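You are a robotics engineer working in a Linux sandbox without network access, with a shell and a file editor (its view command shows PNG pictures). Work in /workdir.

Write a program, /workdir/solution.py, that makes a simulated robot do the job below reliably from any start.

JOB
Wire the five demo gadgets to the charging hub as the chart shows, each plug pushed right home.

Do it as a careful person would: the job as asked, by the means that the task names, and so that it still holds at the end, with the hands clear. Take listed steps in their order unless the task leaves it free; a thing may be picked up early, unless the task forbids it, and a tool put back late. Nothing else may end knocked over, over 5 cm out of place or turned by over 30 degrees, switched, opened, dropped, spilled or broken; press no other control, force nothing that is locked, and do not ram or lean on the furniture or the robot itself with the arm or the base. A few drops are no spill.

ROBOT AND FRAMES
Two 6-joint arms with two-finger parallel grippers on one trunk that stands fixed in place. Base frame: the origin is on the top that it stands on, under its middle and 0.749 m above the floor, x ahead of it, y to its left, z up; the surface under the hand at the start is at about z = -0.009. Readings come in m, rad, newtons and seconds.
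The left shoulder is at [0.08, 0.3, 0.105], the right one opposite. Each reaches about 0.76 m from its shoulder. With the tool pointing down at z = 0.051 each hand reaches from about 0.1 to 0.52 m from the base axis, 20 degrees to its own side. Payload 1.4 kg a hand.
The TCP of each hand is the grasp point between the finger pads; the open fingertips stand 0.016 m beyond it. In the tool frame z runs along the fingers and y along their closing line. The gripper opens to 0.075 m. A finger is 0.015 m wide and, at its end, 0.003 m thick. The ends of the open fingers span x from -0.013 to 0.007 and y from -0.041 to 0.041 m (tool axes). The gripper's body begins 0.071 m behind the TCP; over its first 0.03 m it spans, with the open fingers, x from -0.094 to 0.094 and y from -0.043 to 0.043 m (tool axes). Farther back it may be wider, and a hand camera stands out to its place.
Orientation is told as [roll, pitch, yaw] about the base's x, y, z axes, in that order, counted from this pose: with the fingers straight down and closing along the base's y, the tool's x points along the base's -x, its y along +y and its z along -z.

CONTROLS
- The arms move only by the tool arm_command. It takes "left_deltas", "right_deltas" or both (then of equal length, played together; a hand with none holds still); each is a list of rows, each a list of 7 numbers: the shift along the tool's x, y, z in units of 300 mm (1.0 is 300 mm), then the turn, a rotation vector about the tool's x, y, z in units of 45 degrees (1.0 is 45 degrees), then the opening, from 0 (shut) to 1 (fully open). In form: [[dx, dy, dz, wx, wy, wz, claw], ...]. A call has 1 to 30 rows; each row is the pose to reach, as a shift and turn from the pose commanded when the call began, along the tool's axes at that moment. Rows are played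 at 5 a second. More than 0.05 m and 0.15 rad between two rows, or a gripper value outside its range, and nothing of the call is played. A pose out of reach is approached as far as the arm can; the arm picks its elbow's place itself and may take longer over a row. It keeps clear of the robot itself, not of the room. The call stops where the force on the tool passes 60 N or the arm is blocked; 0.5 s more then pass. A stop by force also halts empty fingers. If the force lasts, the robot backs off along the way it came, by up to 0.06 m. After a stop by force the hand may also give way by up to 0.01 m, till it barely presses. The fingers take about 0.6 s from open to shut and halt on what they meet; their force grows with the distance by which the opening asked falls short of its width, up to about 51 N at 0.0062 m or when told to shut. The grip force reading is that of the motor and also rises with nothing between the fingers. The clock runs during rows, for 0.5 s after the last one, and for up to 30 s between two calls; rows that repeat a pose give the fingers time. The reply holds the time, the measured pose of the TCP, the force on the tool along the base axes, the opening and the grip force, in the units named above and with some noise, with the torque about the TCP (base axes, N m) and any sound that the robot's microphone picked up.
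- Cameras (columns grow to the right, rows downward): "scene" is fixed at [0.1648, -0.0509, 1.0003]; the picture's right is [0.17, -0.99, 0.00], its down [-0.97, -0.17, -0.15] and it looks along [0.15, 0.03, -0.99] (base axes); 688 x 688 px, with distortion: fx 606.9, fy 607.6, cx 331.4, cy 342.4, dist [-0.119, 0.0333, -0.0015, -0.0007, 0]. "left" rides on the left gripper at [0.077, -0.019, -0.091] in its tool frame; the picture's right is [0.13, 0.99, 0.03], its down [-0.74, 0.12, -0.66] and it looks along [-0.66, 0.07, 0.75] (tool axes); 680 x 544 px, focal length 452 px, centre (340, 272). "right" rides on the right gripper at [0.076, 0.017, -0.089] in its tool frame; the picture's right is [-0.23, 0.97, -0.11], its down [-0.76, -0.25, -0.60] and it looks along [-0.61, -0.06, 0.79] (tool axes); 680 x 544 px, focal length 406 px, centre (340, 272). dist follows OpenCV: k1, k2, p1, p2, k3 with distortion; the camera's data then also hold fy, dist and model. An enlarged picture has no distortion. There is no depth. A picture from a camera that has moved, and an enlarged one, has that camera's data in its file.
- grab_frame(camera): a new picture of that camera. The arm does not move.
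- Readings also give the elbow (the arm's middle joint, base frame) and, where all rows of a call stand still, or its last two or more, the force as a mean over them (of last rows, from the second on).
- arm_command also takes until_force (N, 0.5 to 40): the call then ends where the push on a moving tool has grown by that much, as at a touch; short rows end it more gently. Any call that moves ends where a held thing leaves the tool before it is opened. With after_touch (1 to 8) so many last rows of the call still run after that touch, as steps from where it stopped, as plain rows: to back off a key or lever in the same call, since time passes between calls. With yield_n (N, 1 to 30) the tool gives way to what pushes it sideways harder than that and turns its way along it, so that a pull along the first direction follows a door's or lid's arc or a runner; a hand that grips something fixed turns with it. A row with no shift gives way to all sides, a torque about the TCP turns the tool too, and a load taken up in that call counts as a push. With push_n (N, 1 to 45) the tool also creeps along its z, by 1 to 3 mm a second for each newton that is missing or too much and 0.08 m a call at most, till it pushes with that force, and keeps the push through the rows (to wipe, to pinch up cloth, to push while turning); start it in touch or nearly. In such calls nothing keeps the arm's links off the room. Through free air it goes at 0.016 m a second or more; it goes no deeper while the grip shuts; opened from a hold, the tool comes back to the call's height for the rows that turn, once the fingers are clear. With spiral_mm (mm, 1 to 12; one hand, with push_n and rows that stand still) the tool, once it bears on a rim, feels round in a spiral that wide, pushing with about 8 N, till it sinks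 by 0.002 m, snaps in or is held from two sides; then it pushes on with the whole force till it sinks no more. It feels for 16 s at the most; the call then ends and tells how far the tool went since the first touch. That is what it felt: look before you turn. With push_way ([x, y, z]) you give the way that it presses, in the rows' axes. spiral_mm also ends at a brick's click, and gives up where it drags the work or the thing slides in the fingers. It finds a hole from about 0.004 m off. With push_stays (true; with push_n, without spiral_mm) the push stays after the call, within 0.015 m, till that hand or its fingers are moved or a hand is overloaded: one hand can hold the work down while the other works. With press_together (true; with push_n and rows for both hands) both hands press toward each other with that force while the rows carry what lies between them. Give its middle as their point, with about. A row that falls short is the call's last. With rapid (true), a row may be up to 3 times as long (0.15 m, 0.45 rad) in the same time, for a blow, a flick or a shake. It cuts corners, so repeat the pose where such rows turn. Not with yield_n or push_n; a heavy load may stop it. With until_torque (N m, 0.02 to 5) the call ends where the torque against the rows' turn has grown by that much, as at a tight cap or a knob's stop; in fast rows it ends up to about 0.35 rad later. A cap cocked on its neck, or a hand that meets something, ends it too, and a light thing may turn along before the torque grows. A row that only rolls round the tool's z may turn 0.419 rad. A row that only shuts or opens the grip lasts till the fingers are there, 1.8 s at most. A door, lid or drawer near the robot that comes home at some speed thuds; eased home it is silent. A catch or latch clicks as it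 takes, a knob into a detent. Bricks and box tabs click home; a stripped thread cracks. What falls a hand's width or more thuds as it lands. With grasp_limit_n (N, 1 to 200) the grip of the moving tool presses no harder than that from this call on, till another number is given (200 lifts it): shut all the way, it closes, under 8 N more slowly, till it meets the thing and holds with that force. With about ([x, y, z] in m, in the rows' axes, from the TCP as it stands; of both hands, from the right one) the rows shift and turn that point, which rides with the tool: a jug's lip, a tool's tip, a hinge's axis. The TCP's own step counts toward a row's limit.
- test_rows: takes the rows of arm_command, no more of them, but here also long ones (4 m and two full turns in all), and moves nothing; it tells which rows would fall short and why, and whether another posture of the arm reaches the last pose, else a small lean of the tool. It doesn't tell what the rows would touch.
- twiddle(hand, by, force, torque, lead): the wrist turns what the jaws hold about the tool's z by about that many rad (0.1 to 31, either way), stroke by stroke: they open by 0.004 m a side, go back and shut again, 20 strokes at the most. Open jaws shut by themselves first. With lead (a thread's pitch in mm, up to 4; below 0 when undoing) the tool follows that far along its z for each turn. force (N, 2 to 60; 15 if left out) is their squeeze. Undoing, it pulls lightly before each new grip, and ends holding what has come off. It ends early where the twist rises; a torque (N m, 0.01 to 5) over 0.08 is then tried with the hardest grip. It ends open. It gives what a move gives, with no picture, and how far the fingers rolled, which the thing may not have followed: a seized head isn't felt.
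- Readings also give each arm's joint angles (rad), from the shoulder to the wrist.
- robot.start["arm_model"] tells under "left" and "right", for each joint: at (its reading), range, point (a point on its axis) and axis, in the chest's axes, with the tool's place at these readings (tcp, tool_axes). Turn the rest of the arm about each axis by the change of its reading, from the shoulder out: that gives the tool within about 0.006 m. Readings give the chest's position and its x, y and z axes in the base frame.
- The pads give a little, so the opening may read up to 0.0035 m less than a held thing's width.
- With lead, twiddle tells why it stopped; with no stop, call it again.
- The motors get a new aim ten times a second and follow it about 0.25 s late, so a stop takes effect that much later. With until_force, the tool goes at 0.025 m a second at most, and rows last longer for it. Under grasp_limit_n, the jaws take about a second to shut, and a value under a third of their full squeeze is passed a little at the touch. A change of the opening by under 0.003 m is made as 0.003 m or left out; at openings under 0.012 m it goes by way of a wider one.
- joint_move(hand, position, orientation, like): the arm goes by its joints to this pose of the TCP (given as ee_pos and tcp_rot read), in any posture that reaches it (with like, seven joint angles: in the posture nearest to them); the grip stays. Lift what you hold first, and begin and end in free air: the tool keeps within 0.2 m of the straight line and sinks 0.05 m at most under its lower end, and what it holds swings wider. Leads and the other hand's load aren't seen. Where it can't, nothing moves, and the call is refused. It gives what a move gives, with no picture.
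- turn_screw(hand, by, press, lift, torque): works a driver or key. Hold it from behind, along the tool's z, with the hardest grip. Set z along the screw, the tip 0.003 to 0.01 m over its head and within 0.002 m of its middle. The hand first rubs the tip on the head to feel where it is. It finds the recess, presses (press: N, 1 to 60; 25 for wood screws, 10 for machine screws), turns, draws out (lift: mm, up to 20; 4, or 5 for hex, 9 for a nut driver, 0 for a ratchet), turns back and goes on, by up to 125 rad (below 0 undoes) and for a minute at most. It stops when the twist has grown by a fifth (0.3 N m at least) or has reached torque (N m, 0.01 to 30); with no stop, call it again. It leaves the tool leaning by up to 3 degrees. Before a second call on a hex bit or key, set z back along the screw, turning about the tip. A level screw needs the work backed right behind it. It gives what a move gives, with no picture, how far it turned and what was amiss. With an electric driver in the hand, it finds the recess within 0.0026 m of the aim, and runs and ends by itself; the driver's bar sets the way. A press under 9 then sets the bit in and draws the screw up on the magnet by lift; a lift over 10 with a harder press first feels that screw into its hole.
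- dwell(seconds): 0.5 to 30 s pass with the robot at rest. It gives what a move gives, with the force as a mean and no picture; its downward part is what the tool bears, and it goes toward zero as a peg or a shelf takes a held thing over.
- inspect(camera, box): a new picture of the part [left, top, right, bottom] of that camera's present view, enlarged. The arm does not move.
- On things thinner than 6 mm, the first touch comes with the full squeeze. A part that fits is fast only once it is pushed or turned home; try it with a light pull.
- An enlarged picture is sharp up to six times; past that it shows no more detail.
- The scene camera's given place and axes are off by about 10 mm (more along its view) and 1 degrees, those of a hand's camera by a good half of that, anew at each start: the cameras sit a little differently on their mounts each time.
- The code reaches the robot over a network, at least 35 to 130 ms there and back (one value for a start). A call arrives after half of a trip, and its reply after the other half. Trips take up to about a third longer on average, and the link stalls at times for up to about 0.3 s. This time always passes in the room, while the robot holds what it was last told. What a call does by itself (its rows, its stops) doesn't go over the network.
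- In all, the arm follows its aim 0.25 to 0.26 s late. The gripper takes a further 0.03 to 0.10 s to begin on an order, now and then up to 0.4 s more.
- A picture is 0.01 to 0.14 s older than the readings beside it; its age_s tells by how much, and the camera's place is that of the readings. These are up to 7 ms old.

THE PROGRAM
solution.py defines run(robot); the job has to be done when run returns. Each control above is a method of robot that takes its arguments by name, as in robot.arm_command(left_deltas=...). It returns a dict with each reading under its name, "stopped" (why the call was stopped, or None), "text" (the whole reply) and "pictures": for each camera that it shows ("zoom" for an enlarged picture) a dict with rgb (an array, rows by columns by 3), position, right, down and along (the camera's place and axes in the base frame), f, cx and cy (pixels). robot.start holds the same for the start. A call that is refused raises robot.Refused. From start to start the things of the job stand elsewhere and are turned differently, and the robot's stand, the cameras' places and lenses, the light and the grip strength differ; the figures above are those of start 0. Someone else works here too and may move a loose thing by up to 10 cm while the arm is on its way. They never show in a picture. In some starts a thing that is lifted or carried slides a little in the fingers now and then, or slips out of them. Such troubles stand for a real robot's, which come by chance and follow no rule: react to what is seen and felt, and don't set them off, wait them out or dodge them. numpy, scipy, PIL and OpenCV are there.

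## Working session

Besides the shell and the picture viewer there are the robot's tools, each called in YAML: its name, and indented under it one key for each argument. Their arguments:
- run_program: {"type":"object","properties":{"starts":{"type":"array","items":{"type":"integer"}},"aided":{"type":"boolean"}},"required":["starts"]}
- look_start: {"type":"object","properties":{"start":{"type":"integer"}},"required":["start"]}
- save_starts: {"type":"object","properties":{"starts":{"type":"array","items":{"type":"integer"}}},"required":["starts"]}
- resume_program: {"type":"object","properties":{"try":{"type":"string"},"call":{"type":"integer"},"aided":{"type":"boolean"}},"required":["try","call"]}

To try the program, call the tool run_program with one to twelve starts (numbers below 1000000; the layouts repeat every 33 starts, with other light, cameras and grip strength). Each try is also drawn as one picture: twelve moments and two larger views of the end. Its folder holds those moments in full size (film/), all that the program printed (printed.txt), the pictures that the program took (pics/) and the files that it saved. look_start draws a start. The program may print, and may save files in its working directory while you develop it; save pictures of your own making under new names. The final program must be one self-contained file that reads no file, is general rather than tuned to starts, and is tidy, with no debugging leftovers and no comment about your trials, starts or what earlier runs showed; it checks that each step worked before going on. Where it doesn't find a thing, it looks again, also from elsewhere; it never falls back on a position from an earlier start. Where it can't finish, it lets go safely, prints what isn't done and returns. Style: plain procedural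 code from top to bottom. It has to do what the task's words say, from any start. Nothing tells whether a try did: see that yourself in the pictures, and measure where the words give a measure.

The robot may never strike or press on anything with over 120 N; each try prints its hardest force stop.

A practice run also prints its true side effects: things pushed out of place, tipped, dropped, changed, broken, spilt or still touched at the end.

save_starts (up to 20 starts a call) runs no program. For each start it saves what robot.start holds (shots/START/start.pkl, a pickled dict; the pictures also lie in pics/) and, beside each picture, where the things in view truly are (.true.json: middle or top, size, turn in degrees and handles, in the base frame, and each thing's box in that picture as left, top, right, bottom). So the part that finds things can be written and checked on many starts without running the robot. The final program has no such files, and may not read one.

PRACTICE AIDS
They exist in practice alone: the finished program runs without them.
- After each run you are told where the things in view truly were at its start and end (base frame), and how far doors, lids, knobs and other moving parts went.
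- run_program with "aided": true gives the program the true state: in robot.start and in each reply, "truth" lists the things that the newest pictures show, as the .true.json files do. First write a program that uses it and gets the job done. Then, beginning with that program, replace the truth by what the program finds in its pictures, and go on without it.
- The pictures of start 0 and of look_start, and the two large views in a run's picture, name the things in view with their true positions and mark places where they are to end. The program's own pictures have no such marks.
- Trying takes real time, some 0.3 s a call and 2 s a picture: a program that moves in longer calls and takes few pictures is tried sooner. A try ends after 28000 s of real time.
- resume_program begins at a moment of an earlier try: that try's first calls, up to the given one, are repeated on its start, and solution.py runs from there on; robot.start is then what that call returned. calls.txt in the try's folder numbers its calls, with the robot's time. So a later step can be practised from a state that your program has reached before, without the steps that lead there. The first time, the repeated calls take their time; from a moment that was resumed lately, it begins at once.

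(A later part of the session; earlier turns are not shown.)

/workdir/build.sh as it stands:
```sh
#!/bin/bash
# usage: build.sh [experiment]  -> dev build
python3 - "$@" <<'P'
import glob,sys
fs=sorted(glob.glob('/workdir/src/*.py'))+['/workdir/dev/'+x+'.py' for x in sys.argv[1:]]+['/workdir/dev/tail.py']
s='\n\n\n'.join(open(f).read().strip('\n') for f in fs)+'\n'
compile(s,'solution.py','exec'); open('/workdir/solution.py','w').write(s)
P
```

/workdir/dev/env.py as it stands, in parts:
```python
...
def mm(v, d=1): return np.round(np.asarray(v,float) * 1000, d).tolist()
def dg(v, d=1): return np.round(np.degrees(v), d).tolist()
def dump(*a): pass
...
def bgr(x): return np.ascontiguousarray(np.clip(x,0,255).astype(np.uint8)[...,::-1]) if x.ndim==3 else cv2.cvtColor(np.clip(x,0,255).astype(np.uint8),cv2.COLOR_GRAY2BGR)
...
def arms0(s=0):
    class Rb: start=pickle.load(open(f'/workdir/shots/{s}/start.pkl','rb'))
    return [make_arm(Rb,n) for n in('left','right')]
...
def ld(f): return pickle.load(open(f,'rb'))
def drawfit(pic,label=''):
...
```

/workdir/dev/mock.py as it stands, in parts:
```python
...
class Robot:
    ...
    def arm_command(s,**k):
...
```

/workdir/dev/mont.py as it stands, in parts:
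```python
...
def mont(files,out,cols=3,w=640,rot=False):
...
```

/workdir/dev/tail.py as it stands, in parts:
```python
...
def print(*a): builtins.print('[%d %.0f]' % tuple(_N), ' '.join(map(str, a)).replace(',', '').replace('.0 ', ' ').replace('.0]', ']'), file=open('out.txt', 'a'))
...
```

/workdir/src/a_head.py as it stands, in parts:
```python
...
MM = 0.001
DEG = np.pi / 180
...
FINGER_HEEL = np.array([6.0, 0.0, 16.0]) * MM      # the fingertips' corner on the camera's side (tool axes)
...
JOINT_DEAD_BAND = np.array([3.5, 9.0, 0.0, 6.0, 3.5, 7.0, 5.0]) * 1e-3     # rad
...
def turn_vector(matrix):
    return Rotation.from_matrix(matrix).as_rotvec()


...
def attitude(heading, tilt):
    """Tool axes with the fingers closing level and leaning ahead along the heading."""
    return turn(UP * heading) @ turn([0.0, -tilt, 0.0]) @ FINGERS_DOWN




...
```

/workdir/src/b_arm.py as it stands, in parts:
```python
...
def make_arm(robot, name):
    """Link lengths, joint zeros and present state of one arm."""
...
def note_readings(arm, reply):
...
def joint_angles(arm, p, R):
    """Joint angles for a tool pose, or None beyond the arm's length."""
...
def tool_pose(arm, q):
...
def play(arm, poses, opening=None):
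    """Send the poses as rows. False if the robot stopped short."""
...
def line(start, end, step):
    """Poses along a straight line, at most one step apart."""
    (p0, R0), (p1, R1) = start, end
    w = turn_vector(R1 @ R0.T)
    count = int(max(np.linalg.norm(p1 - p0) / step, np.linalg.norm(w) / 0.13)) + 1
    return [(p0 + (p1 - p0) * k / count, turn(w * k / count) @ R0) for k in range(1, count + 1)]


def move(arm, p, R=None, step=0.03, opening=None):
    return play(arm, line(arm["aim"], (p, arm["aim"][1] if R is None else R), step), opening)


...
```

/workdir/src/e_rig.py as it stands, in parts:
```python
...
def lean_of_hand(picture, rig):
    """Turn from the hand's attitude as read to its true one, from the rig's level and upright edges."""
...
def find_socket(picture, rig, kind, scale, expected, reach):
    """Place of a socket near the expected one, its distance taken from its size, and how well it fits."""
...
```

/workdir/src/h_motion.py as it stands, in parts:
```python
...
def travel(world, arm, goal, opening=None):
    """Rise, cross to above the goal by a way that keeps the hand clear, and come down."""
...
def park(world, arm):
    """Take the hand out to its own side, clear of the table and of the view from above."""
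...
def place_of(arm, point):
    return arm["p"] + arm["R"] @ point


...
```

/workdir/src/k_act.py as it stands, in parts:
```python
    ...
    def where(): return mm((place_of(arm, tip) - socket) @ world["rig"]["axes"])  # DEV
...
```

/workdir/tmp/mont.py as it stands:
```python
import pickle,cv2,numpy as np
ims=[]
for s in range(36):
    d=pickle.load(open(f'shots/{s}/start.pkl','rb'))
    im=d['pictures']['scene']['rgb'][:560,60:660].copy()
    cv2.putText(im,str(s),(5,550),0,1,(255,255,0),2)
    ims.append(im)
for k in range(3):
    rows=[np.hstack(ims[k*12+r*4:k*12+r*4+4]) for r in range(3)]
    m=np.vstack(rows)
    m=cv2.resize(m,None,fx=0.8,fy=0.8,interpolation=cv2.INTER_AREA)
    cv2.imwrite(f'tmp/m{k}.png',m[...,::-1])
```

```bash
cd /workdir && for s in 2 31; do echo == $s; grep -v -E " (run|feel|sway|gadget|refit) " runs/024_start$s/out.txt | cut -c1-200 | sed -n '/JOB/,$p'; done; ls runs/024_start17 | tr '\n' ' ' | cut -c1-1500; head -5 runs/024_start17/calls.txt | cut -c1-300
```

```text
== 2
[36 46] JOB green large turn 1 ([345 18] 107 14.5 1.63) truth ([342 20 -3] 106 88) ('plug in' 'right' 0.98 [0 -29 0] None)
[38 52]   spot [16 2.2 -0.6] [-0.7 -2.1 0.9] 0.91 0.65
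[49 61]   held heel [-11.3 0.8 -1.7] [0.6 -29.6 -0.5] 0.44 gap 14.4
[63 73]   held heel [-6 0.9 -5.1] [0.2 -29.4 -1] 0.4 gap 14.4
[65 78]   lean [-1.3 0.3 -0.2]
[65 78]   held heel [-4.8 1.1 -5.3] [0.4 -30 -1.8] 0.41 gap 14.4
[66 78]   socket [11.5 1.5 -5.5] 0.99
[72 84]   held heel [-4.9 0.7 -5.6] [0.4 -29.8 -0.7] 0.42 gap 14.4
[72 84]   close [2.6 -2.3 0.2] 0.78
[81 91]   touch [-6.1 -0.5 -2.6] ([362 -125 7] -5 89)
[92 102]   push (4 -5.2 -0.6 -2.3) (7 -4.3 -1 -1.5) (10 -3.4 -1.1 -1.6) (13 -2.6 -1.7 -1.0) (16 -1.6 -1.9 -0.7) (20 -0.6 -2.3 -0.1) ([362 -125 7] -5 89)
[95 105]   rest [-6.9 0.8 -2.5] ([362 -125 8] -5 88)
[102 111]   held heel [-5 0.7 -5.5] [0.4 -29.9 -0.7] 0.41 gap 14.4
[102 111]   close [-3.7 0.3 1] 0.98
[112 119]   touch [-2.5 -1.1 0] ([362 -126 11] -6 90)
[122 130] heard: snap
[123 130]   push (4 0 0.3 1.5) (7 1.4 -0 2.2) (10 2.4 -0.5 2.4) (13 4.4 -0.5 2.6) (16 5.7 -0.7 3.3) (20 10.1 -1.4 3.8) ([369 -124 11] -5 90)
[126 133]   rest [4.5 0.8 1.1] ([369 -124 12] -6 89)
[128 136] RESULT the hub end of lead 3 True
[133 140] JOB purple large turn 1 ([297 110] 45 14.7 1.67) truth ([292 113 -3] 45 90) ('plug in' 'right' 0 [0 -36 0] None)
[135 146]   spot [10.3 14.7 -2.8] [1.7 -1.8 1.8] 0.91 0.76
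[144 154]   gap 12.9
[153 162]   gap 0.0
[163 171]   gap 0.0
[166 175] RESULT the hub end of lead 5 False
[171 180] JOB yellow large turn 1 ([363 101] 108 15.9 1.7) truth ([360 105 -3] 108 90) ('shift' 'left' 1.69 [59 -0 170] ([325 16] -104.0))
[173 186]   spot [-10.9 1.5 -7.9] [-0.8 -12.9 -0.2] 0.84 0.49
[202 214] RESULT the hub end of lead 1 False
[207 220] JOB red large turn 1 ([145 66] 113 15 1.67) truth ([138 68 -3] 113 90) ('plug in' 'right' 0 [0 -36 0] None)
[209 227]   spot [26.9 7.7 -1.8] [-0.3 -3.3 1.6] 0.9 0.77
[219 235]   held heel [-3.5 0.2 -1.4] [0.1 -36.6 2.3] 0.49 gap 14.1
[236 249]   held heel [-5.5 0.7 -5.6] [0.4 -36.7 0.3] 0.5 gap 14.4
[238 254]   lean [-1.3 0.3 0.3]
[238 254]   held heel [-5.2 1.3 -5.6] [1.7 -36.7 -1.9] 0.46 gap 14.4
[239 254]   socket [10.5 3.6 -4.5] 0.99
[245 260]   held heel [-5.5 0.8 -5.6] [0.4 -36.6 -0.5] 0.49 gap 14.4
[245 260]   close [-3.6 -2.2 2.4] 0.7
[257 270]   touch [1 0.9 -0.1] ([366 -82 11] -5 90)
[267 281] heard: snap
[268 281]   push (4 3.5 0.6 0.7) (7 4.9 -0.2 0.9) (10 5.7 -0.4 1.2) (13 6.7 -0.9 1.7) (16 9.5 -1.5 2.1) (20 14.5 -2 2.7) ([374 -83 11] -5 90)
[271 283]   rest [9.6 0.7 -0.1] ([374 -83 12] -5 89)
[273 286] RESULT the hub end of lead 2 True
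[278 290] JOB blue large turn 1 ([275 -51] 125 14.9 1.66) truth ([271 -52 -3] 125 90) ('plug in' 'right' 0 [0 -36 0] None)
[280 297]   spot [22.8 -1.9 -7] [-1.6 -3.2 1.3] 0.91 0.78
[290 305]   held heel [0.9 0.2 -2.4] [-0.5 -33.6 1.5] 0.51 gap 14.1
[304 316]   held heel [-9 0.7 -5.5] [0.5 -34.5 0.4] 0.38 gap 14.4
[306 322]   lean [-1 0.7 -0.2]
[306 322]   held heel [-7.8 0.9 -5.7] [-0.9 -34.9 -1.7] 0.41 gap 14.4
[307 322]   socket [10.9 0.4 -4.5] 1.0
[313 328]   held heel [-8.9 0.7 -5.6] [0.2 -34.4 -0.5] 0.48 gap 14.4
[313 328]   close [-0.5 -2 0.9] 0.97
[323 336]   touch [-3 -0.6 -1] ([358 -166 10] -5 89)
[334 347]   push (4 -0.7 0.2 1.2) (7 0.3 -0.1 1.6) (10 1.6 -0.2 2.2) (13 3.7 -0.2 2.5) (16 4.6 -0.7 2.7) (20 8.3 -0.7 3.5) ([365 -165 11] -5 91)
[335 349] heard: snap
[337 350]   rest [5.4 0.7 0.5] ([366 -165 11] -5 91)
[339 352] RESULT the hub end of lead 4 True
[344 356] LIMIT
== 31
[35 46] JOB green large turn 1 ([392 247] 89 15.4 1.67) truth ([380 251 -4] 89 90) ('tug' 'left' 3.03 [0 0 180] ([211 102] -161.0))
[37 54]   cord at 13.5 0.7539051
[56 70]   cord gap 1.5
[72 86] RESULT the hub end of lead 3 False
[76 93] JOB blue large turn 1 ([313 82] 62 15.7 1.68) truth ([301 86 -4] 63 90) ('plug in' 'right' 0 [0 -36 0] None)
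[78 99]   spot [-4.6 7.1 -2.5] [2.9 1.6 -0] 0.91 0.73
[93 111]   held heel [-9.2 0.6 -6] [-0.5 -36.5 -0.4] 0.46 gap 14.8
[95 115]   lean [0.4 -2.2 2]
[95 115]   held heel [-11.3 0.9 -5.5] [-1.8 -33.6 -2.3] 0.46 gap 14.8
[96 115]   socket [1.7 2.7 -1.8] 0.99
[102 120]   held heel [-9.6 0.8 -5.8] [-0.5 -36.3 -0.5] 0.47 gap 14.8
[102 120]   close [-0.3 -2.5 1.8] 0.98
[112 128]   touch [-1.7 -0.2 3.3] ([365 19 15] -3 90)
[123 139]   push (4 -1 -3.1 2.7) (7 -0.2 -2.7 3.0) (10 0.5 -2.9 3.2) (13 1.4 -2.7 3.5) (16 1.9 -2.7 3.4) (20 3.2 -2.9 3.8) ([365 16 14] -2 90)
[126 141]   rest [-2 -2.9 1.4] ([365 16 13] -2 90)
[133 147]   held heel [-9.4 0.7 -5.9] [-0.5 -36.3 -0.4] 0.46 gap 14.8
[133 147]   close [4.6 -0.6 -1.5] 0.81
[142 154]   touch [-5.5 0.9 1.7] ([366 19 12] -2 88)
[150 162] heard: snap
[151 162]   push (4 -2.9 1.8 2.0) (7 -1.3 2.3 2.3) (10 0.8 2.3 2.1) (13 4.6 2.2 2.3) ([373 20 12] -2 89)
[154 164]   rest [2.2 1.9 1.7] ([374 20 12] -2 88)
[156 167] RESULT the hub end of lead 4 True
[160 172] JOB purple large turn 1 ([214 316] 97 15.2 1.67) truth ([203 321 -4] 97 90) ('shift' 'left' 1.34 [0 0 0] ([276 34] -1.0))
[162 178]   spot [12.8 8.8 -5] [-1.2 -2.6 1.7] 0.91 0.73
[186 203] RESULT the hub end of lead 5 False
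[190 207] JOB yellow large turn 1 ([287 368] 91 17.1 1.69) truth ([275 372 -4] 92 90) ('plug in' 'left' 0.1 [0 -36 0] None)
[192 212]   spot [11.7 11.1 -3.5] [-0.6 1.7 2.6] 0.91 0.5
[204 221]   held heel [-8.2 -1 -5.6] [-0.1 -35.3 0.7] 0.46 gap 15.0
[206 226]   lean [2.6 -0.6 -0.6]
[206 226]   held heel [-8.7 -1.3 -4.1] [-3.5 -29.1 1.5] 0.44 gap 15.0
[207 226]   socket [7.7 -1.6 -1.7] 1.0
[213 231]   held heel [-8.7 -0.9 -3.9] [-1.6 -29.1 -0] 0.45 gap 15.0
[213 231]   close [-3.6 1.9 1.4] 0.78
[226 241]   touch [1.6 0.2 -0.3] ([371 147 12] -2 89)
[234 250] heard: snap
[235 250]   push (4 3.6 0.4 0.8) (7 5.4 0.1 0.8) (10 8.4 -0.1 1.1) (13 12.9 0.4 1.5) ([380 147 11] -2 90)
[238 252]   rest [9.5 -0.2 -0.3] ([379 147 12] -3 89)
[240 255] RESULT the hub end of lead 1 True
[244 259] JOB red large turn 1 ([206 203] 76 16.4 1.7) truth ([194 207 -4] 76 90) ('plug in' 'right' 0.3 [0 -42 0] None)
[246 266]   spot [-0.7 5.9 -3.3] [3 2.2 -0.6] 0.91 0.75
[255 274]   gap 0.0
[264 282]   gap 0.0
[273 290]   gap 0.0
[276 293] RESULT the hub end of lead 2 False
[280 299] JOB purple large turn 2 ([316 43] 19 16.4 1.32) truth ([303 47 0] 16 81) ('plug in' 'left' 0.37 [0 -36 0] None)
[282 305]   spot [-7.7 5.5 1.1] [20 11.1 -0.1] 0.9 0.76
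[292 312]   held heel [-11.3 -1.5 -2.6] [-7.7 -36.9 1.6] 0.33 gap 15.3
[307 324]   held heel [-5.5 -2.1 -5.9] [-7.4 -37.4 3.5] 0.34 gap 15.3
[309 327]   lean [2.8 -1.7 -0.3]
[309 327]   held heel [-4.9 -3 -6.3] [-13.8 -36.7 5.1] 0.57 gap 15.3
[310 327]   socket [6.9 -0.6 -1.2] 0.99
[316 333]   held heel [-4.7 -2.4 -6.1] [-11.6 -38.8 4.1] 0.55 gap 15.3
[316 333]   close [-0.6 2.1 2.8] 0.99
[327 341]   touch [-1.4 0.3 0.4] ([364 -22 12] -2 89)
[338 352]   push (4 0.8 0.7 0.8) (7 2.3 1.1 1.3) (10 5.2 1.3 1.7) (13 8.5 1.5 2.0) (16 9.6 2.1 2.1) (20 10.8 3 2.8) ([370 -22 12] -3 89)
[341 356]   rest [4.8 -0.3 0.4] ([370 -22 12] -3 89)
[348 362]   held heel [-5.4 -2.7 -7.1] [-12.5 -33 5.8] 0.35 gap 15.3
[348 362]   close [15.6 0.5 5.3] 0.25
[358 371]   touch [-1 -1.7 4.8] ([369 -23 11] 1 90)
[369 383]   push (4 0.7 -1 5.5) (7 3.4 1.6 5.9) (10 4.2 1.8 6.2) (13 5.1 2.4 6.4) (16 5.9 2.9 7.0) (20 7.1 3.5 7.6) ([369 -23 12] 1 90)
[372 385]   rest [-1 -1.8 5] ([369 -23 12] 1 89)
[379 392]   held heel [-5.6 -2.8 -6.9] [-13.9 -32.8 7] 0.36 gap 15.3
[379 392]   close [30.5 1 -7.6] 0.37
[388 401]   touch [-1.1 -2.3 4.4] ([369 -23 12] 1 90)
[399 412]   push (4 0.6 -0.9 5.3) (7 2.6 1.2 5.4) (10 3.9 1.8 5.8) (13 4.8 2.2 6.3) (16 5.9 2.9 6.6) (20 8 3.6 7.3) ([370 -24 11] 1 90)
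[402 415]   rest [-0.1 -2.2 4.5] ([370 -23 12] 1 89)
[409 422]   held heel [-4.5 -2.8 -6.2] [-16 -39.4 7.7] 0.36 gap 15.1
[426 438] RESULT the hub end of lead 5 False
[430 443] LIMIT
0009_fingers.pkl 0011_fingers.pkl 0016_gadget.pkl 0017_gadget.pkl 0018_gadget.pkl 0021_fingers.pkl 0023_fingers.pkl 0028_gadget.pkl 0029_gadget.pkl 0030_gadget.pkl 0039_table.pkl 0041_spot.pkl 0043_refit.pkl 0052_refit.pkl 0061_refit.pkl 0075_table.pkl 0077_spot.pkl 0079_refit.pkl 0090_held.pkl 0093_refit.pkl 0103_held.pkl 0105_held.pkl 0106_first.pkl 0112_close.pkl 0112_held.pkl 0124_touch.pkl 0126_sway.pkl 0128_sway.pkl 0134_push.pkl 0137_rest.pkl 0143_table.pkl 0145_spot.pkl 0147_refit.pkl 0165_table.pkl 0167_spot.pkl 0169_refit.pkl 0182_held.pkl 0185_refit.pkl 0198_held.pkl 0200_held.pkl 0201_first.pkl 0207_close.pkl 0207_held.pkl 0216_touch.pkl 0218_sway.pkl 0220_sway.pkl 0227_push.pkl 0230_rest.pkl 0237_close.pkl 0237_held.pkl 0246_touch.pkl 0248_sway.pkl 0250_sway.pkl 0256_push.pkl 0259_rest.pkl 0265_table.pkl 0304_table.pkl 0306_spot.pkl 0308_refit.pkl 0318_held.pkl 0320_held.pkl 0321_first.pkl 0327_close.pkl 0327_held.pkl 0338_touch.pkl 0340_sway.pkl 0342_sway.pkl 0349_push.pkl 0352_rest.pkl 0359_close.pkl 0359_held.pkl 0369_touch.pkl 0371_sway.pkl 0373_sway.pkl 0380_push.pkl 0383_rest.pkl 0390_close.pkl 0390_held.pkl 0400_touch.pkl 0402_sway.pkl 0404_sway.pkl 0411_push.pkl 0414_rest.pkl 0421_close.pkl 0421_held.pkl 0431_touch.pkl 0433_sway.pkl 0435_sway.pkl 0442_push.pkl 0445_rest.pkl 0452_close.pkl 0452_held.pkl 0462_touch.pkl 0464_sway.pkl 0466_sway.pkl 0473_push.pkl 0476_rest.pkl 0483_close.pkl 0483_held.pkl 0492_touch.pkl 0494_sway.pkl 0496_sway.pkl 0503_push.pk
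1 1.8 s arm_command
2 4.3 s arm_command
3 5.5 s arm_command
4 8.0 s arm_command
5 8.0 s inspect
```

```bash
cd /workdir && cat dev/mont.py && cat > /tmp/a.py <<'E'
exec(open('/workdir/dev/env.py').read())
ims=[]
for run,ns in (('024_start2',[72,102,245,313]),('024_start17',[112,207,237,327]),('024_start31',[102,133,213,316])):
    for n in ns:
        pic,rig,kind,scale,socket,seen,held=ld(f'/workdir/runs/{run}/{n:04d}_close.pkl')
        s,sc=find_socket(pic,rig,kind,scale,socket,0.006)
        ims.append(drawfit(pic,f'{run[4:]} {n} {sc:.2f}'))
mont(ims,4,'/workdir/tmp/m.png',400) 
E
python3 /tmp/a.py
```

```text
import sys,cv2,numpy as np
def mont(files,out,cols=3,w=640,rot=False):
    ims=[]
    for f in files:
        im=cv2.imread(f) if isinstance(f,str) else f
        if rot: im=im[::-1,::-1].copy()
        im=cv2.resize(im,(w,int(w*im.shape[0]/im.shape[1])),interpolation=cv2.INTER_AREA)
        if isinstance(f,str): cv2.putText(im,f.split('/')[-1][:-4],(4,16),0,0.5,(0,255,255),1)
        ims.append(im)
    h=max(i.shape[0] for i in ims)
    ims=[np.pad(i,((0,h-i.shape[0]),(0,0),(0,0))) for i in ims]
    while len(ims)%cols: ims.append(ims[0]*0)
    cv2.imwrite(out,np.vstack([np.hstack(ims[i:i+cols]) for i in range(0,len(ims),cols)]))
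if __name__=='__main__':
    a=sys.argv[1:]; rot='-r' in a; a=[x for x in a if x!='-r']
    mont(a[3:],a[0],int(a[1]),int(a[2]),rot)Traceback (most recent call last):
  File "/tmp/a.py", line 8, in <module>
    mont(ims,4,'/workdir/tmp/m.png',400)
    ~~~~^^^^^^^^^^^^^^^^^^^^^^^^^^^^^^^^
  File "/workdir/dev/mont.py", line 12, in mont
    while len(ims)%cols: ims.append(ims[0]*0)
          ~~~~~~~~^~~~~
TypeError: unsupported operand type(s) for %: 'int' and 'str'
```

```bash
cd /workdir && sed -i "s#mont(ims,4,'/workdir/tmp/m.png',400)#mont(ims,'/workdir/tmp/m.png',4,400)#" /tmp/a.py && python3 /tmp/a.py
```

```text
(no output)
```

View /workdir/tmp/m.png

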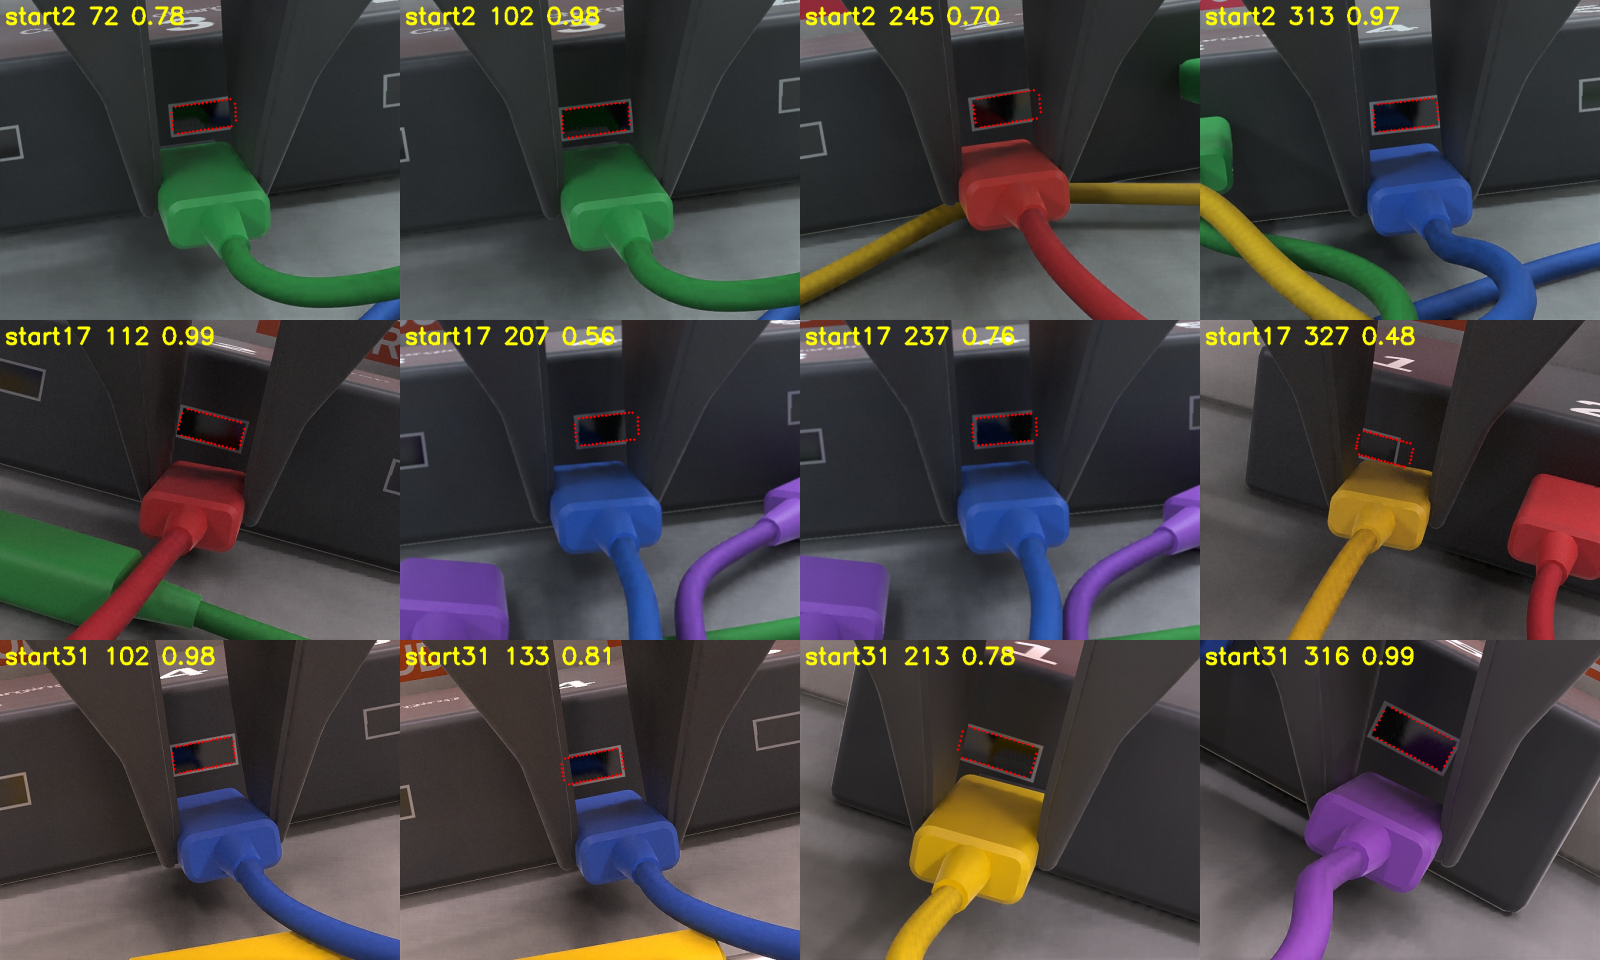

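```bash
cd /workdir && cat > /tmp/a.py <<'E'
exec(open('/workdir/dev/env.py').read())
ims=[]
for run,ns in (('024_start17',[105,320]),):
    for n in ns:
        pic=ld(f'/workdir/runs/{run}/{n:04d}_held.pkl')[0]
        rig=ld(f'/workdir/runs/{run}/{n+1:04d}_first.pkl')[1]
        R=lean_of_hand(pic,rig); print(dg(turn_vector(R)))
        ends,e=rig['dbg']; im=cv2.resize(bgr(pic['rgb']),None,fx=1.2,fy=1.2)
        for (a,b),x in zip(ends*1.2,e): cv2.line(im,tuple(a.astype(int).tolist()),tuple(b.astype(int).tolist()),(0,255,0) if x<1.2 else (0,0,255),1)
        ims.append(im[::-1,::-1].copy())
mont(ims,'/workdir/tmp/m.png',2,800) 
E
python3 /tmp/a.py
```

```text
[-0.0, -0.0, -0.0]
[0.0, 0.0, -0.0]
```

View /workdir/tmp/m.png

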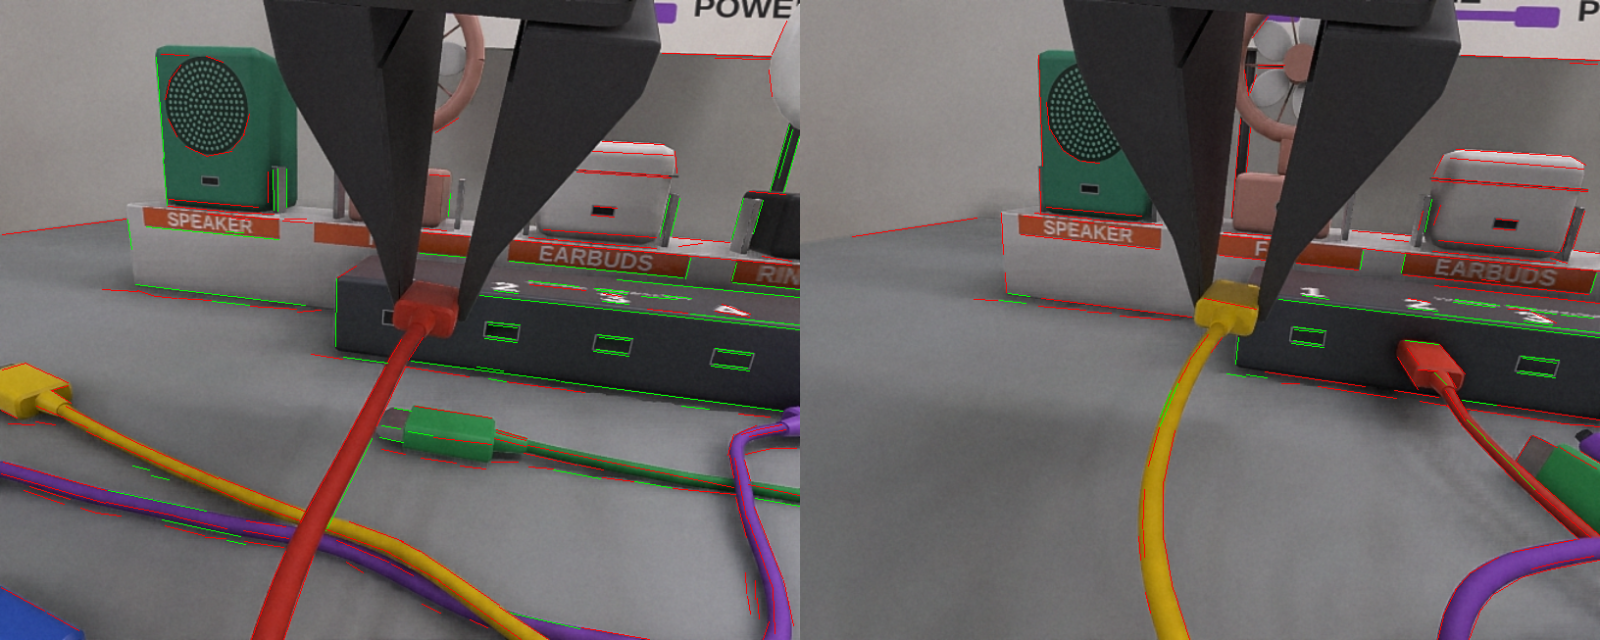

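```bash
cd /workdir && for d in runs/021_start* runs/023_start* runs/024_start*; do echo -n "${d#runs/}: "; grep -E "  lean|^\[[0-9 ]+\] ports|JOB" $d/out.txt | sed -E "s/.*lean (\[.*\])/\1/; s/.*ports (left|right).*/<\1>/; s/.*JOB.*'(left|right)'.*/\1/" | tr '\n' ' ' | sed -E 's/(left |right )+(left|right) /\2 /g' | cut -c1-420; echo; done
```

```text
021_start0: [0.9, 0.5, 2.5] <left> [0.7, 0.9, 2.2] [-2.9, 0.3, 3.7] <right> [-3.1, 0.0, 2.5] 

021_start17: [4.4, 0.5, -1.1] <left> [4.7, 1.0, -0.3] [-3.3, 1.1, 3.4] <right> [-3.6, 1.5, 2.7] 

021_start2: [0.7, 0.7, 0.7] <left> [0.6, 0.8, 0.0] [-1.4, 0.3, -0.6] <right> [-0.5, 1.0, -0.2] 

021_start25: [-4.2, -4.0, -0.5] <left> [-2.9, -5.0, -0.5] [-3.7, -4.2, 0.3] <left> [-3.1, -4.8, -0.4] [-0.7, -0.7, -1.9] <right> [0.2, -0.6, -0.6] 

021_start27: [2.4, 0.1, 0.1] <left> [2.3, 0.2, 0.1] [-1.6, -1.5, 1.5] <right> [-1.8, -1.2, 1.3] 

021_start31: [2.7, -0.9, -0.9] <left> [2.7, -0.4, -0.0] [2.6, -1.3, -0.5] <left> [2.8, -0.5, 0.0] [0.3, -2.3, 1.7] <right> [0.1, -2.4, 1.2] 

023_start17: [4.5 0.4 -1] <left> [4.8 0.5 -0] [-2.4 1.9 4.7] <right> [-3.6 1.4 2.9] left 

023_start2: [0.7 0.5 0.8] <left> [0.7 0.5 0.5] [-1.4 0.3 -0.5] <right> [-0.6 0.9 -0.1] right 

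024_start17: [4.2 0 -1.4] <left> [4.7 0.6 -0.2] [-3.4 1.1 3.7] <right> [-3.7 1.3 2.9] left [4.7 0.5 -0.2] right [-3.6 1 1.8] left [2.6 -2.7 -5.6] 

024_start2: [0.9 0.4 1.2] <left> [0.7 0.8 0.4] [-1.4 0.4 -0.4] <right> [-0.6 0.8 -0.3] right [-1.3 0.3 -0.2] right [-1.3 0.3 0.3] right [-1 0.7 -0.2] 

024_start31: [2.8 -1 -0.6] <left> [2.8 -0.6 -0] [0.3 -2.3 1.7] <right> [0.2 -2.3 1.3] right [0.4 -2.2 2] left [2.6 -0.6 -0.6] left [2.8 -1.7 -0.3] 
```

```bash
cd /workdir && ls dev && python3 - <<'E'
exec(open('/workdir/dev/env.py').read())
import re
for d in sorted(glob.glob('/workdir/runs/02[134]_start*/out.txt')):
    print(d[14:-8],[l.strip() for l in open(d) if ' rig ' in l][:1])
E
cat > dev/e30.py <<'E'
LEAD = np.array([14, 30, 0, 45, 35, 25, 18]) * 1e-3
def run(robot):
    arms = [make_arm(robot, name) for name in ("left", "right")]
    world = {"table": 0.0}
    for arm in arms:
        move(arm, np.array([0.25, arm["p"][1], 0.17]), attitude(0, 15 * DEG))
        park(world, arm)
    out = []
    for arm in arms:
        for (x, y, z, tilt) in ([(0.31, 0.06, 0.05, 36), (0.33, 0.2, 0.08, 43), (0.33, -0.06, 0.06, 36)] if arm["side"] > 0 else [(0.33, 0.1, 0.05, 36), (0.36, 0.0, 0.08, 43), (0.33, 0.27, 0.08, 43)]):
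            P = np.array([x, y * arm["side"], z]); R = attitude(0, tilt * DEG); way = np.array([1.0, 0, 0])
            tip = FINGER_HEEL + R.T @ [0.028, 0, 0.005]
            travel(world, arm, (P + [-0.03, 0.02, 0.03], R), 0.015)
            for var in "ABDS":
                move(arm, P + [-0.03, 0.02, 0.03], R)
                lag = None; errs = []
                for it in range(6):
                    p = P + (it >= 3) * np.array([0.006, 0.002, 0.01])
                    q = joint_angles(arm, p, R); d = q - joint_angles(arm, p - 0.016 * way, R)
                    sense = np.where(d >= 0, 1, -1)
                    if lag is None: lag = sense * JOINT_DEAD_BAND
                    lead = d if var == "A" else sense * np.maximum(np.abs(d), LEAD)
                    ks = (1, 1, 0.66, 0.33, 0) if var != "S" else (1, 1, 0.65, 0.4, 0.2, 0.08, 0)
                    play(arm, [tool_pose(arm, q + lag - lead * k) for k in ((1,) if it == 0 else ()) + ks])
                    e = place_of(arm, tip) - p - R @ tip; dq = q - joint_angles(arm, arm["p"], arm["R"])
                    out.append((arm["name"], P, var, it, e, dq, lag, d))
                    lag = lag + (dq if var != "D" or it == 0 else joint_angles(arm, p - e, R) - q)
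                    errs.append(mm(e))
                print(arm["name"], mm(P, 0), var, *errs, mm(lag, 0), mm(d, 0))
        park(world, arm)
    dump("out", out)
E
./build.sh e30
```

```text
base.py
e1.py
e10.py
e11.py
e12.py
e13.py
e14.py
e15.py
e16.py
e2.py
e3.py
e4.py
e5.py
e6.py
e7.py
e8.py
e9.py
env.py
kin.py
mock.py
mont.py
ref.pkl
t1.py
t2.py
t3.py
tail.py
vis0.py
021_start0 ['[6 9] rig [375.1, -9.0, -4.0] 12.5 40.98']
021_start17 ['[7 8] rig [398.6, -29.9, -4.0] -9.3 43.27']
021_start2 ['[7 9] rig [382.6, -128.4, -4.0] -4.3 40.21']
021_start25 ['[6 9] rig [390.0, 33.2, -4.0] -13.2 40.39']
021_start27 ['[6 9] rig [311.2, 20.1, -4.0] -0.6 41.1']
021_start31 ['[6 9] rig [411.2, 70.1, -4.0] -1.5 42.61']
023_start17 ['[7 8] rig [398.6 -29.9 -4] -9.3 43.27']
023_start2 ['[7 9] rig [382.8 -128.4 -4] -4.3 40.21']
024_start17 ['[7 8] rig [398.6 -29.9 -4] -9.3 43.27']
024_start2 ['[7 9] rig [382.8 -128.4 -4] -4.3 40.21']
024_start31 ['[7 9] rig [411.2 70.1 -4] -1.5 42.61']
```

run_program:
  starts: [17,31]
  aided: true

```text
start 17: the program ran to its end; ended at 301 s after 180 calls; force stops 0; side effects: none; picture: runs/025_start17/film.png
truly, at the start (base frame, m): yellow lead middle [0.26, 0.015, 0.002]; yellow large plug middle [0.341, 0.167, 0.002], turned -28.0 degrees; yellow round plug middle [0.175, -0.133, 0.004], turned 149.0 degrees; red lead middle [0.14, 0.057, 0.0]; red large plug middle [0.206, 0.194, 0.002], turned -46.0 degrees; red small plug middle [0.186, -0.08, 0.002], turned -166.0 degrees; green lead middle [0.297, -0.139, 0.0]; green large plug middle [0.33, 0.029, 0.002], turned -12.0 degrees; green round plug middle [0.26, -0.306, 0.003], turned 165.0 degrees; blue lead middle [0.225, -0.054, 0.002]; blue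 large plug middle [0.255, 0.109, 0.002], turned -21.0 degrees; blue small plug middle [0.263, -0.212, 0.002], turned -163.0 degrees; purple lead middle [0.293, 0.031, 0.001]; purple large plug middle [0.27, 0.174, 0.002], turned 60.0 degrees; purple small plug middle [0.351, -0.102, 0.003], turned -158.0 degrees; camera module middle [0.316, -0.458, 0.012], turned -101.0 degrees
truly, at the end (base frame, m): yellow lead middle [0.26, 0.015, 0.002]; yellow large plug middle [0.341, 0.167, 0.002], turned -28.0 degrees; yellow round plug middle [0.175, -0.133, 0.004], turned 149.0 degrees; red lead middle [0.14, 0.057, 0.0]; red large plug middle [0.206, 0.194, 0.002], turned -46.0 degrees; red small plug middle [0.186, -0.08, 0.002], turned -166.0 degrees; green lead middle [0.297, -0.139, 0.0]; green large plug middle [0.33, 0.029, 0.002], turned -12.0 degrees; green round plug middle [0.26, -0.306, 0.003], turned 165.0 degrees; blue lead middle [0.225, -0.054, 0.002]; blue large plug middle [0.255, 0.109, 0.002], turned -21.0 degrees; blue small plug middle [0.263, -0.212, 0.002], turned -163.0 degrees; purple lead middle [0.293, 0.031, 0.001]; purple large plug middle [0.27, 0.174, 0.002], turned 60.0 degrees; purple small plug middle [0.351, -0.102, 0.003], turned -158.0 degrees; front cover middle [0.222, -0.46, 0.008], turned -87.0 degrees

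start 31: the program ran to its end; ended at 301 s after 180 calls; force stops 0; side effects: none; picture: runs/025_start31/film.png
truly, at the start (base frame, m): yellow lead middle [0.312, 0.208, -0.006]; yellow large plug middle [0.275, 0.372, -0.004], turned 3.0 degrees; yellow round plug middle [0.316, 0.037, -0.002], turned 168.0 degrees; red lead middle [0.172, 0.044, -0.006]; red large plug middle [0.194, 0.207, -0.004], turned -14.0 degrees; red small plug middle [0.233, -0.093, -0.004], turned -126.0 degrees; green lead middle [0.355, 0.089, -0.005]; green large plug middle [0.38, 0.251, -0.004], turned -1.0 degrees; green round plug middle [0.321, -0.077, -0.002], turned 167.0 degrees; blue lead middle [0.284, -0.073, -0.006]; blue large plug middle [0.301, 0.086, -0.004], turned -28.0 degrees; blue small plug middle [0.36, -0.214, -0.004], turned -139.0 degrees; purple lead middle [0.212, 0.15, -0.006]; purple large plug middle [0.202, 0.319, -0.004], turned 6.0 degrees; purple small plug middle [0.214, -0.018, -0.004], turned -169.0 degrees; camera module middle [0.388, -0.364, 0.007], turned -92.0 degrees
truly, at the end (base frame, m): yellow lead middle [0.312, 0.208, -0.006]; yellow large plug middle [0.275, 0.372, -0.004], turned 3.0 degrees; yellow round plug middle [0.316, 0.037, -0.002], turned 168.0 degrees; red lead middle [0.172, 0.044, -0.006]; red large plug middle [0.194, 0.207, -0.004], turned -14.0 degrees; red small plug middle [0.233, -0.093, -0.004], turned -126.0 degrees; green lead middle [0.355, 0.089, -0.005]; green large plug middle [0.38, 0.251, -0.004], turned -1.0 degrees; green round plug middle [0.321, -0.077, -0.002], turned 167.0 degrees; blue lead middle [0.284, -0.073, -0.006]; blue large plug middle [0.301, 0.086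, -0.004], turned -28.0 degrees; blue small plug middle [0.36, -0.214, -0.004], turned -139.0 degrees; purple lead middle [0.212, 0.15, -0.006]; purple large plug middle [0.202, 0.319, -0.004], turned 6.0 degrees; purple small plug middle [0.214, -0.018, -0.004], turned -169.0 degrees; chassis middle [0.251, -0.483, 0.003], turned -80.0 degrees
```

```bash
cd /workdir && cut -c1-230 runs/025_start17/out.txt | sed -E 's/^\[[0-9 ]+\] //' | head -12; python3 - <<'E'
exec(open('/workdir/dev/env.py').read())
o=sum([ld(f) for f in glob.glob('/workdir/runs/025_*/*_out.pkl')],[])
for v in 'ABDS':
    print(v,[mm(np.sqrt(np.mean([x[4]**2 for x in o if x[2]==v and x[3]==it],0)),2) for it in range(6)])
E
```

```text
left [310 60 50] A [-0.6 0.2 -2.2] [0.7 1.1 0] [-0.3 0.1 0.4] [-2 1.7 0.2] [1.2 -1.2 -0.2] [1.1 0.5 2] [1 12 0 -7 -9 -6 -3] [-42 32 0 -32 -21 -17 -43]
left [310 60 50] B [-1.7 1.2 -1.1] [0.8 -0.7 -0.6] [1.1 -0.5 1.6] [-0.9 0.1 -0.7] [-1.3 2.6 -0.7] [0.7 -0.7 0.8] [-3 12 0 -11 -7 -9 -7] [-42 32 0 -32 -21 -17 -43]
left [310 60 50] D [-0.1 1.3 -2.7] [-0.9 -2.2 1.6] [0.6 0.8 -0.6] [-1 0.9 0.7] [0.9 1.1 0.2] [-1.1 -1.1 -0.3] [-4 8 0 -7 -10 -5 -11] [-42 32 0 -32 -21 -17 -43]
left [310 60 50] S [-0.6 0.2 -1.6] [0.4 0.6 0.8] [-1.9 0.3 -1.1] [-0.8 0.1 1.3] [1.6 -1.1 0.6] [0.9 0.8 -0.8] [-5 2 0 1 -14 -11 -8] [-42 32 0 -32 -21 -17 -43]
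left [330 200 80] A [-3.1 -0.2 -3.9] [-0.6 0.6 0.4] [0.7 0 0.2] [-0.6 -0.2 -0.5] [0.5 0.9 0] [0.4 -0.8 1.4] [-4 12 0 -11 -10 -3 -9] [-35 62 0 -34 -37 -22 -29]
left [330 200 80] B [-1.4 -0.2 -3.1] [-0.2 0.8 0.2] [0.5 0.2 -0.4] [-1.3 -0 1.1] [-0.3 -0.1 -0.7] [0.3 0 -0.4] [-4 8 0 -12 -6 -5 -4] [-35 62 0 -34 -37 -22 -29]
left [330 200 80] D [-2.9 0.1 -5.2] [-0.2 1 -0.7] [-0.2 0 1.4] [0.3 -0 0.3] [1.5 -0.1 0.8] [-0.4 -1.5 0.7] [-8 -1 0 -1 -16 -10 -12] [-35 62 0 -34 -37 -22 -29]
left [330 200 80] S [-2.1 0.9 -3.3] [0.1 0.9 0.5] [-2.1 -0.5 -2.5] [0.7 -0.9 0.5] [1.1 0.3 1.1] [-0.7 -0.1 -0.3] [-8 5 0 -10 -12 -10 -8] [-35 62 0 -34 -37 -22 -29]
left [330 -60 60] A [-2.2 1 -1.1] [3 -0.6 2.6] [-0.3 0.3 0.2] [-0.4 -1.7 -0.9] [-0.6 3.6 -4.2] [-1.4 -0.3 0.8] [-3 11 0 -15 -6 -3 -9] [-34 26 0 -37 -8 -11 -37]
left [330 -60 60] B [-2.1 0.5 0.2] [1.4 -1.4 0.6] [-0.5 1.5 -2] [0.2 -0.7 1.7] [1 -0.8 0] [-0.6 0.5 -0.1] [-4 8 0 -1 -9 -4 -7] [-34 26 0 -37 -8 -11 -37]
left [330 -60 60] D [0.3 -0.5 1.7] [-0.6 -1.2 1.1] [-0.4 3.7 -2] [1.4 -0.8 -0.2] [-0.4 -2.6 -0.9] [-0.6 1.5 0.1] [-3 10 0 -8 -3 -4 -6] [-34 26 0 -37 -8 -11 -37]
left [330 -60 60] S [-1.3 0.7 0.2] [0.3 -0.1 -0.4] [1 0.1 0.9] [-0.6 -1.3 0.3] [0 1 -1.8] [1.6 -0.3 2.1] [-1 10 0 -3 -5 -7 -5] [-34 26 0 -37 -8 -11 -37]
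A [[1.91, 1.07, 2.76], [1.23, 0.97, 1.36], [0.61, 0.9, 0.68], [0.97, 0.83, 0.49], [1.06, 1.36, 1.76], [1.26, 0.62, 1.1]]
B [[1.84, 0.78, 2.02], [0.89, 1.0, 0.84], [1.18, 0.82, 1.39], [1.04, 0.76, 0.99], [0.83, 1.03, 1.17], [0.83, 0.78, 1.38]]
D [[1.21, 0.7, 2.8], [1.02, 1.28, 0.98], [0.95, 1.55, 1.11], [0.77, 0.96, 1.12], [0.83, 1.42, 1.04], [0.8, 0.81, 0.67]]
S [[1.77, 1.02, 2.41], [1.39, 1.29, 1.3], [1.24, 1.33, 1.42], [0.54, 1.12, 0.81], [1.0, 0.74, 1.07], [1.15, 1.06, 0.93]]
```

```bash
cd /workdir && python3 - <<'E'
exec(open('/workdir/dev/env.py').read())
A={s:ld(glob.glob(f'/workdir/runs/025_start{s}/*_out.pkl')[0]) for s in (17,31)}
arms={a['name']:a for a in arms0(17)}
for s,o in A.items():
    r=np.array([x[5]+x[6] for x in o]).reshape(6,24,7)
    print(s,'mean',mm(r.mean(1),0)); z=(r-r.mean(1,keepdims=True))
    print('std',mm(z.reshape(-1,7).std(0)))
    zz=z.reshape(-1,7)[:,[0,1,3,4,5,6]]
    print(np.round(np.corrcoef(zz.T),2))
    A[s]=z
print(mm(A[17][1,:12],0)); print(mm(A[31][1,:12],0))
print([round(np.corrcoef(A[17][...,j].ravel(),A[31][...,j].ravel())[0,1],2) for j in (0,1,3,4,5,6)])
E
```

```text
17 mean [[-3.0, 8.0, 0.0, -7.0, -7.0, -6.0, -6.0], [-5.0, 6.0, 0.0, -10.0, -10.0, -6.0, -8.0], [-4.0, 10.0, 0.0, -5.0, -7.0, -7.0, -8.0], [-4.0, 6.0, 0.0, -8.0, -5.0, -6.0, -7.0], [-3.0, 9.0, 0.0, -6.0, -6.0, -7.0, -5.0], [-5.0, 3.0, 0.0, -9.0, -7.0, -6.0, -7.0]]
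std [2.6, 3.5, 0.0, 4.5, 4.0, 3.1, 3.2]
[[ 1.    0.05 -0.03  0.25  0.73  0.74]
 [ 0.05  1.   -0.67  0.12  0.04  0.03]
 [-0.03 -0.67  1.   -0.58  0.02 -0.05]
 [ 0.25  0.12 -0.58  1.    0.19  0.43]
 [ 0.73  0.04  0.02  0.19  1.    0.59]
 [ 0.74  0.03 -0.05  0.43  0.59  1.  ]]
31 mean [[-3.0, 7.0, 0.0, -8.0, -7.0, -4.0, -5.0], [-2.0, 3.0, 0.0, -8.0, -9.0, -4.0, -5.0], [-3.0, 9.0, 0.0, -9.0, -2.0, -6.0, -4.0], [-4.0, 6.0, 0.0, -5.0, -12.0, -6.0, -7.0], [-5.0, 7.0, 0.0, -3.0, -12.0, -6.0, -8.0], [-5.0, 2.0, 0.0, -8.0, -12.0, -8.0, -7.0]]
std [2.5, 3.7, 0.0, 4.7, 4.4, 2.9, 2.8]
[[ 1.    0.19  0.01  0.04  0.79  0.67]
 [ 0.19  1.   -0.68  0.2   0.23  0.14]
 [ 0.01 -0.68  1.   -0.67 -0.06 -0.04]
 [ 0.04  0.2  -0.67  1.    0.11  0.25]
 [ 0.79  0.23 -0.06  0.11  1.    0.61]
 [ 0.67  0.14 -0.04  0.25  0.61  1.  ]]
[[-4.0, 0.0, 0.0, -1.0, 0.0, -2.0, -3.0], [-4.0, 4.0, 0.0, -2.0, -3.0, -4.0, -4.0], [-3.0, 2.0, 0.0, -0.0, -1.0, -3.0, -3.0], [-6.0, 1.0, 0.0, -0.0, -4.0, -6.0, -6.0], [2.0, 2.0, 0.0, -0.0, -3.0, 2.0, -1.0], [1.0, 6.0, 0.0, -1.0, 0.0, 3.0, -1.0], [1.0, -4.0, 0.0, 5.0, 2.0, 3.0, 2.0], [1.0, -5.0, 0.0, 7.0, -4.0, -1.0, -2.0], [1.0, -8.0, 0.0, 8.0, -2.0, -2.0, 1.0], [1.0, 1.0, 0.0, 5.0, -6.0, 1.0, -1.0], [-0.0, 0.0, 0.0, 3.0, -4.0, -0.0, 2.0], [1.0, 2.0, 0.0, -2.0, 3.0, 1.0, 5.0]]
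[[-2.0, -1.0, 0.0, -5.0, 8.0, -2.0, 0.0], [-4.0, 7.0, 0.0, -9.0, 3.0, -3.0, -3.0], [-1.0, 3.0, 0.0, -5.0, 3.0, -2.0, -2.0], [-3.0, 1.0, 0.0, 0.0, -2.0, -5.0, -6.0], [-1.0, 3.0, 0.0, -3.0, 1.0, -2.0, -3.0], [1.0, 11.0, 0.0, -7.0, -1.0, 2.0, 1.0], [3.0, 2.0, 0.0, 2.0, -6.0, 1.0, 5.0], [0.0, 0.0, 0.0, -4.0, 7.0, -1.0, 1.0], [0.0, -7.0, 0.0, 9.0, -6.0, 0.0, -2.0], [2.0, 4.0, 0.0, 5.0, -6.0, 3.0, -1.0], [-2.0, 3.0, 0.0, 3.0, 3.0, -4.0, 1.0], [2.0, -2.0, 0.0, 2.0, -1.0, -1.0, 4.0]]
[np.float64(0.04), np.float64(0.09), np.float64(0.08), np.float64(0.23), np.float64(-0.07), np.float64(0.05)]
```

```bash
cd /workdir && cat > dev/e31.py <<'E'
def run(robot):
    arms = [make_arm(robot, name) for name in ("left", "right")]
    world = {"table": 0.0}
    arm = arms[0]
    move(arm, np.array([0.25, arm["p"][1], 0.17]), attitude(0, 15 * DEG))
    P = np.array([0.3, 0.15, 0.08]); R = attitude(0, 40 * DEG); X = np.array([1.0, 0, 0])
    travel(world, arm, (P - 0.03 * X, R), 0.015)
    out = []
    def go(tag, ps, **k):
        p0, R0 = arm["aim"]
        rows = [np.r_[R0.T @ (p - p0) / 0.3, 0, 0, 0, 0.2].tolist() for p in ps]
        r = robot.arm_command(left_deltas=rows, **k); note_readings(arm, r); arm["aim"] = ps[-1], R0
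        out.append((tag, ps[-1], R0, {k: v for k, v in r.items() if k not in ("pictures", "truth")}))
    go("in", [P - 0.015 * X, P])
    for i in range(12): go("same", [P - X * d * MM for d in (18, 18, 12, 6, 0)])
    for i in range(8): go("zero", [P])
    for i in range(4): go("zero6", [P] * 6)
    for i in range(12): go("hold", [P - X * d * MM for d in (18, 18, 12, 6, 0, 0, 0, 0)])
    for i in range(8): go("slow", [P - X * d * MM for d in (18, 18, 12, 8, 6, 5, 4, 3, 2.5, 2, 1.5, 1, 0.5, 0)])
    for i in range(8): go("uf", [P - X * d * MM for d in (18, 18, 12, 6, 0)], until_force=40)
    for i in range(30): go("step", [P + X * 0.4 * MM * (i + 1)])
    dump("out", out)
E
./build.sh e31
```

```text
(no output)
```

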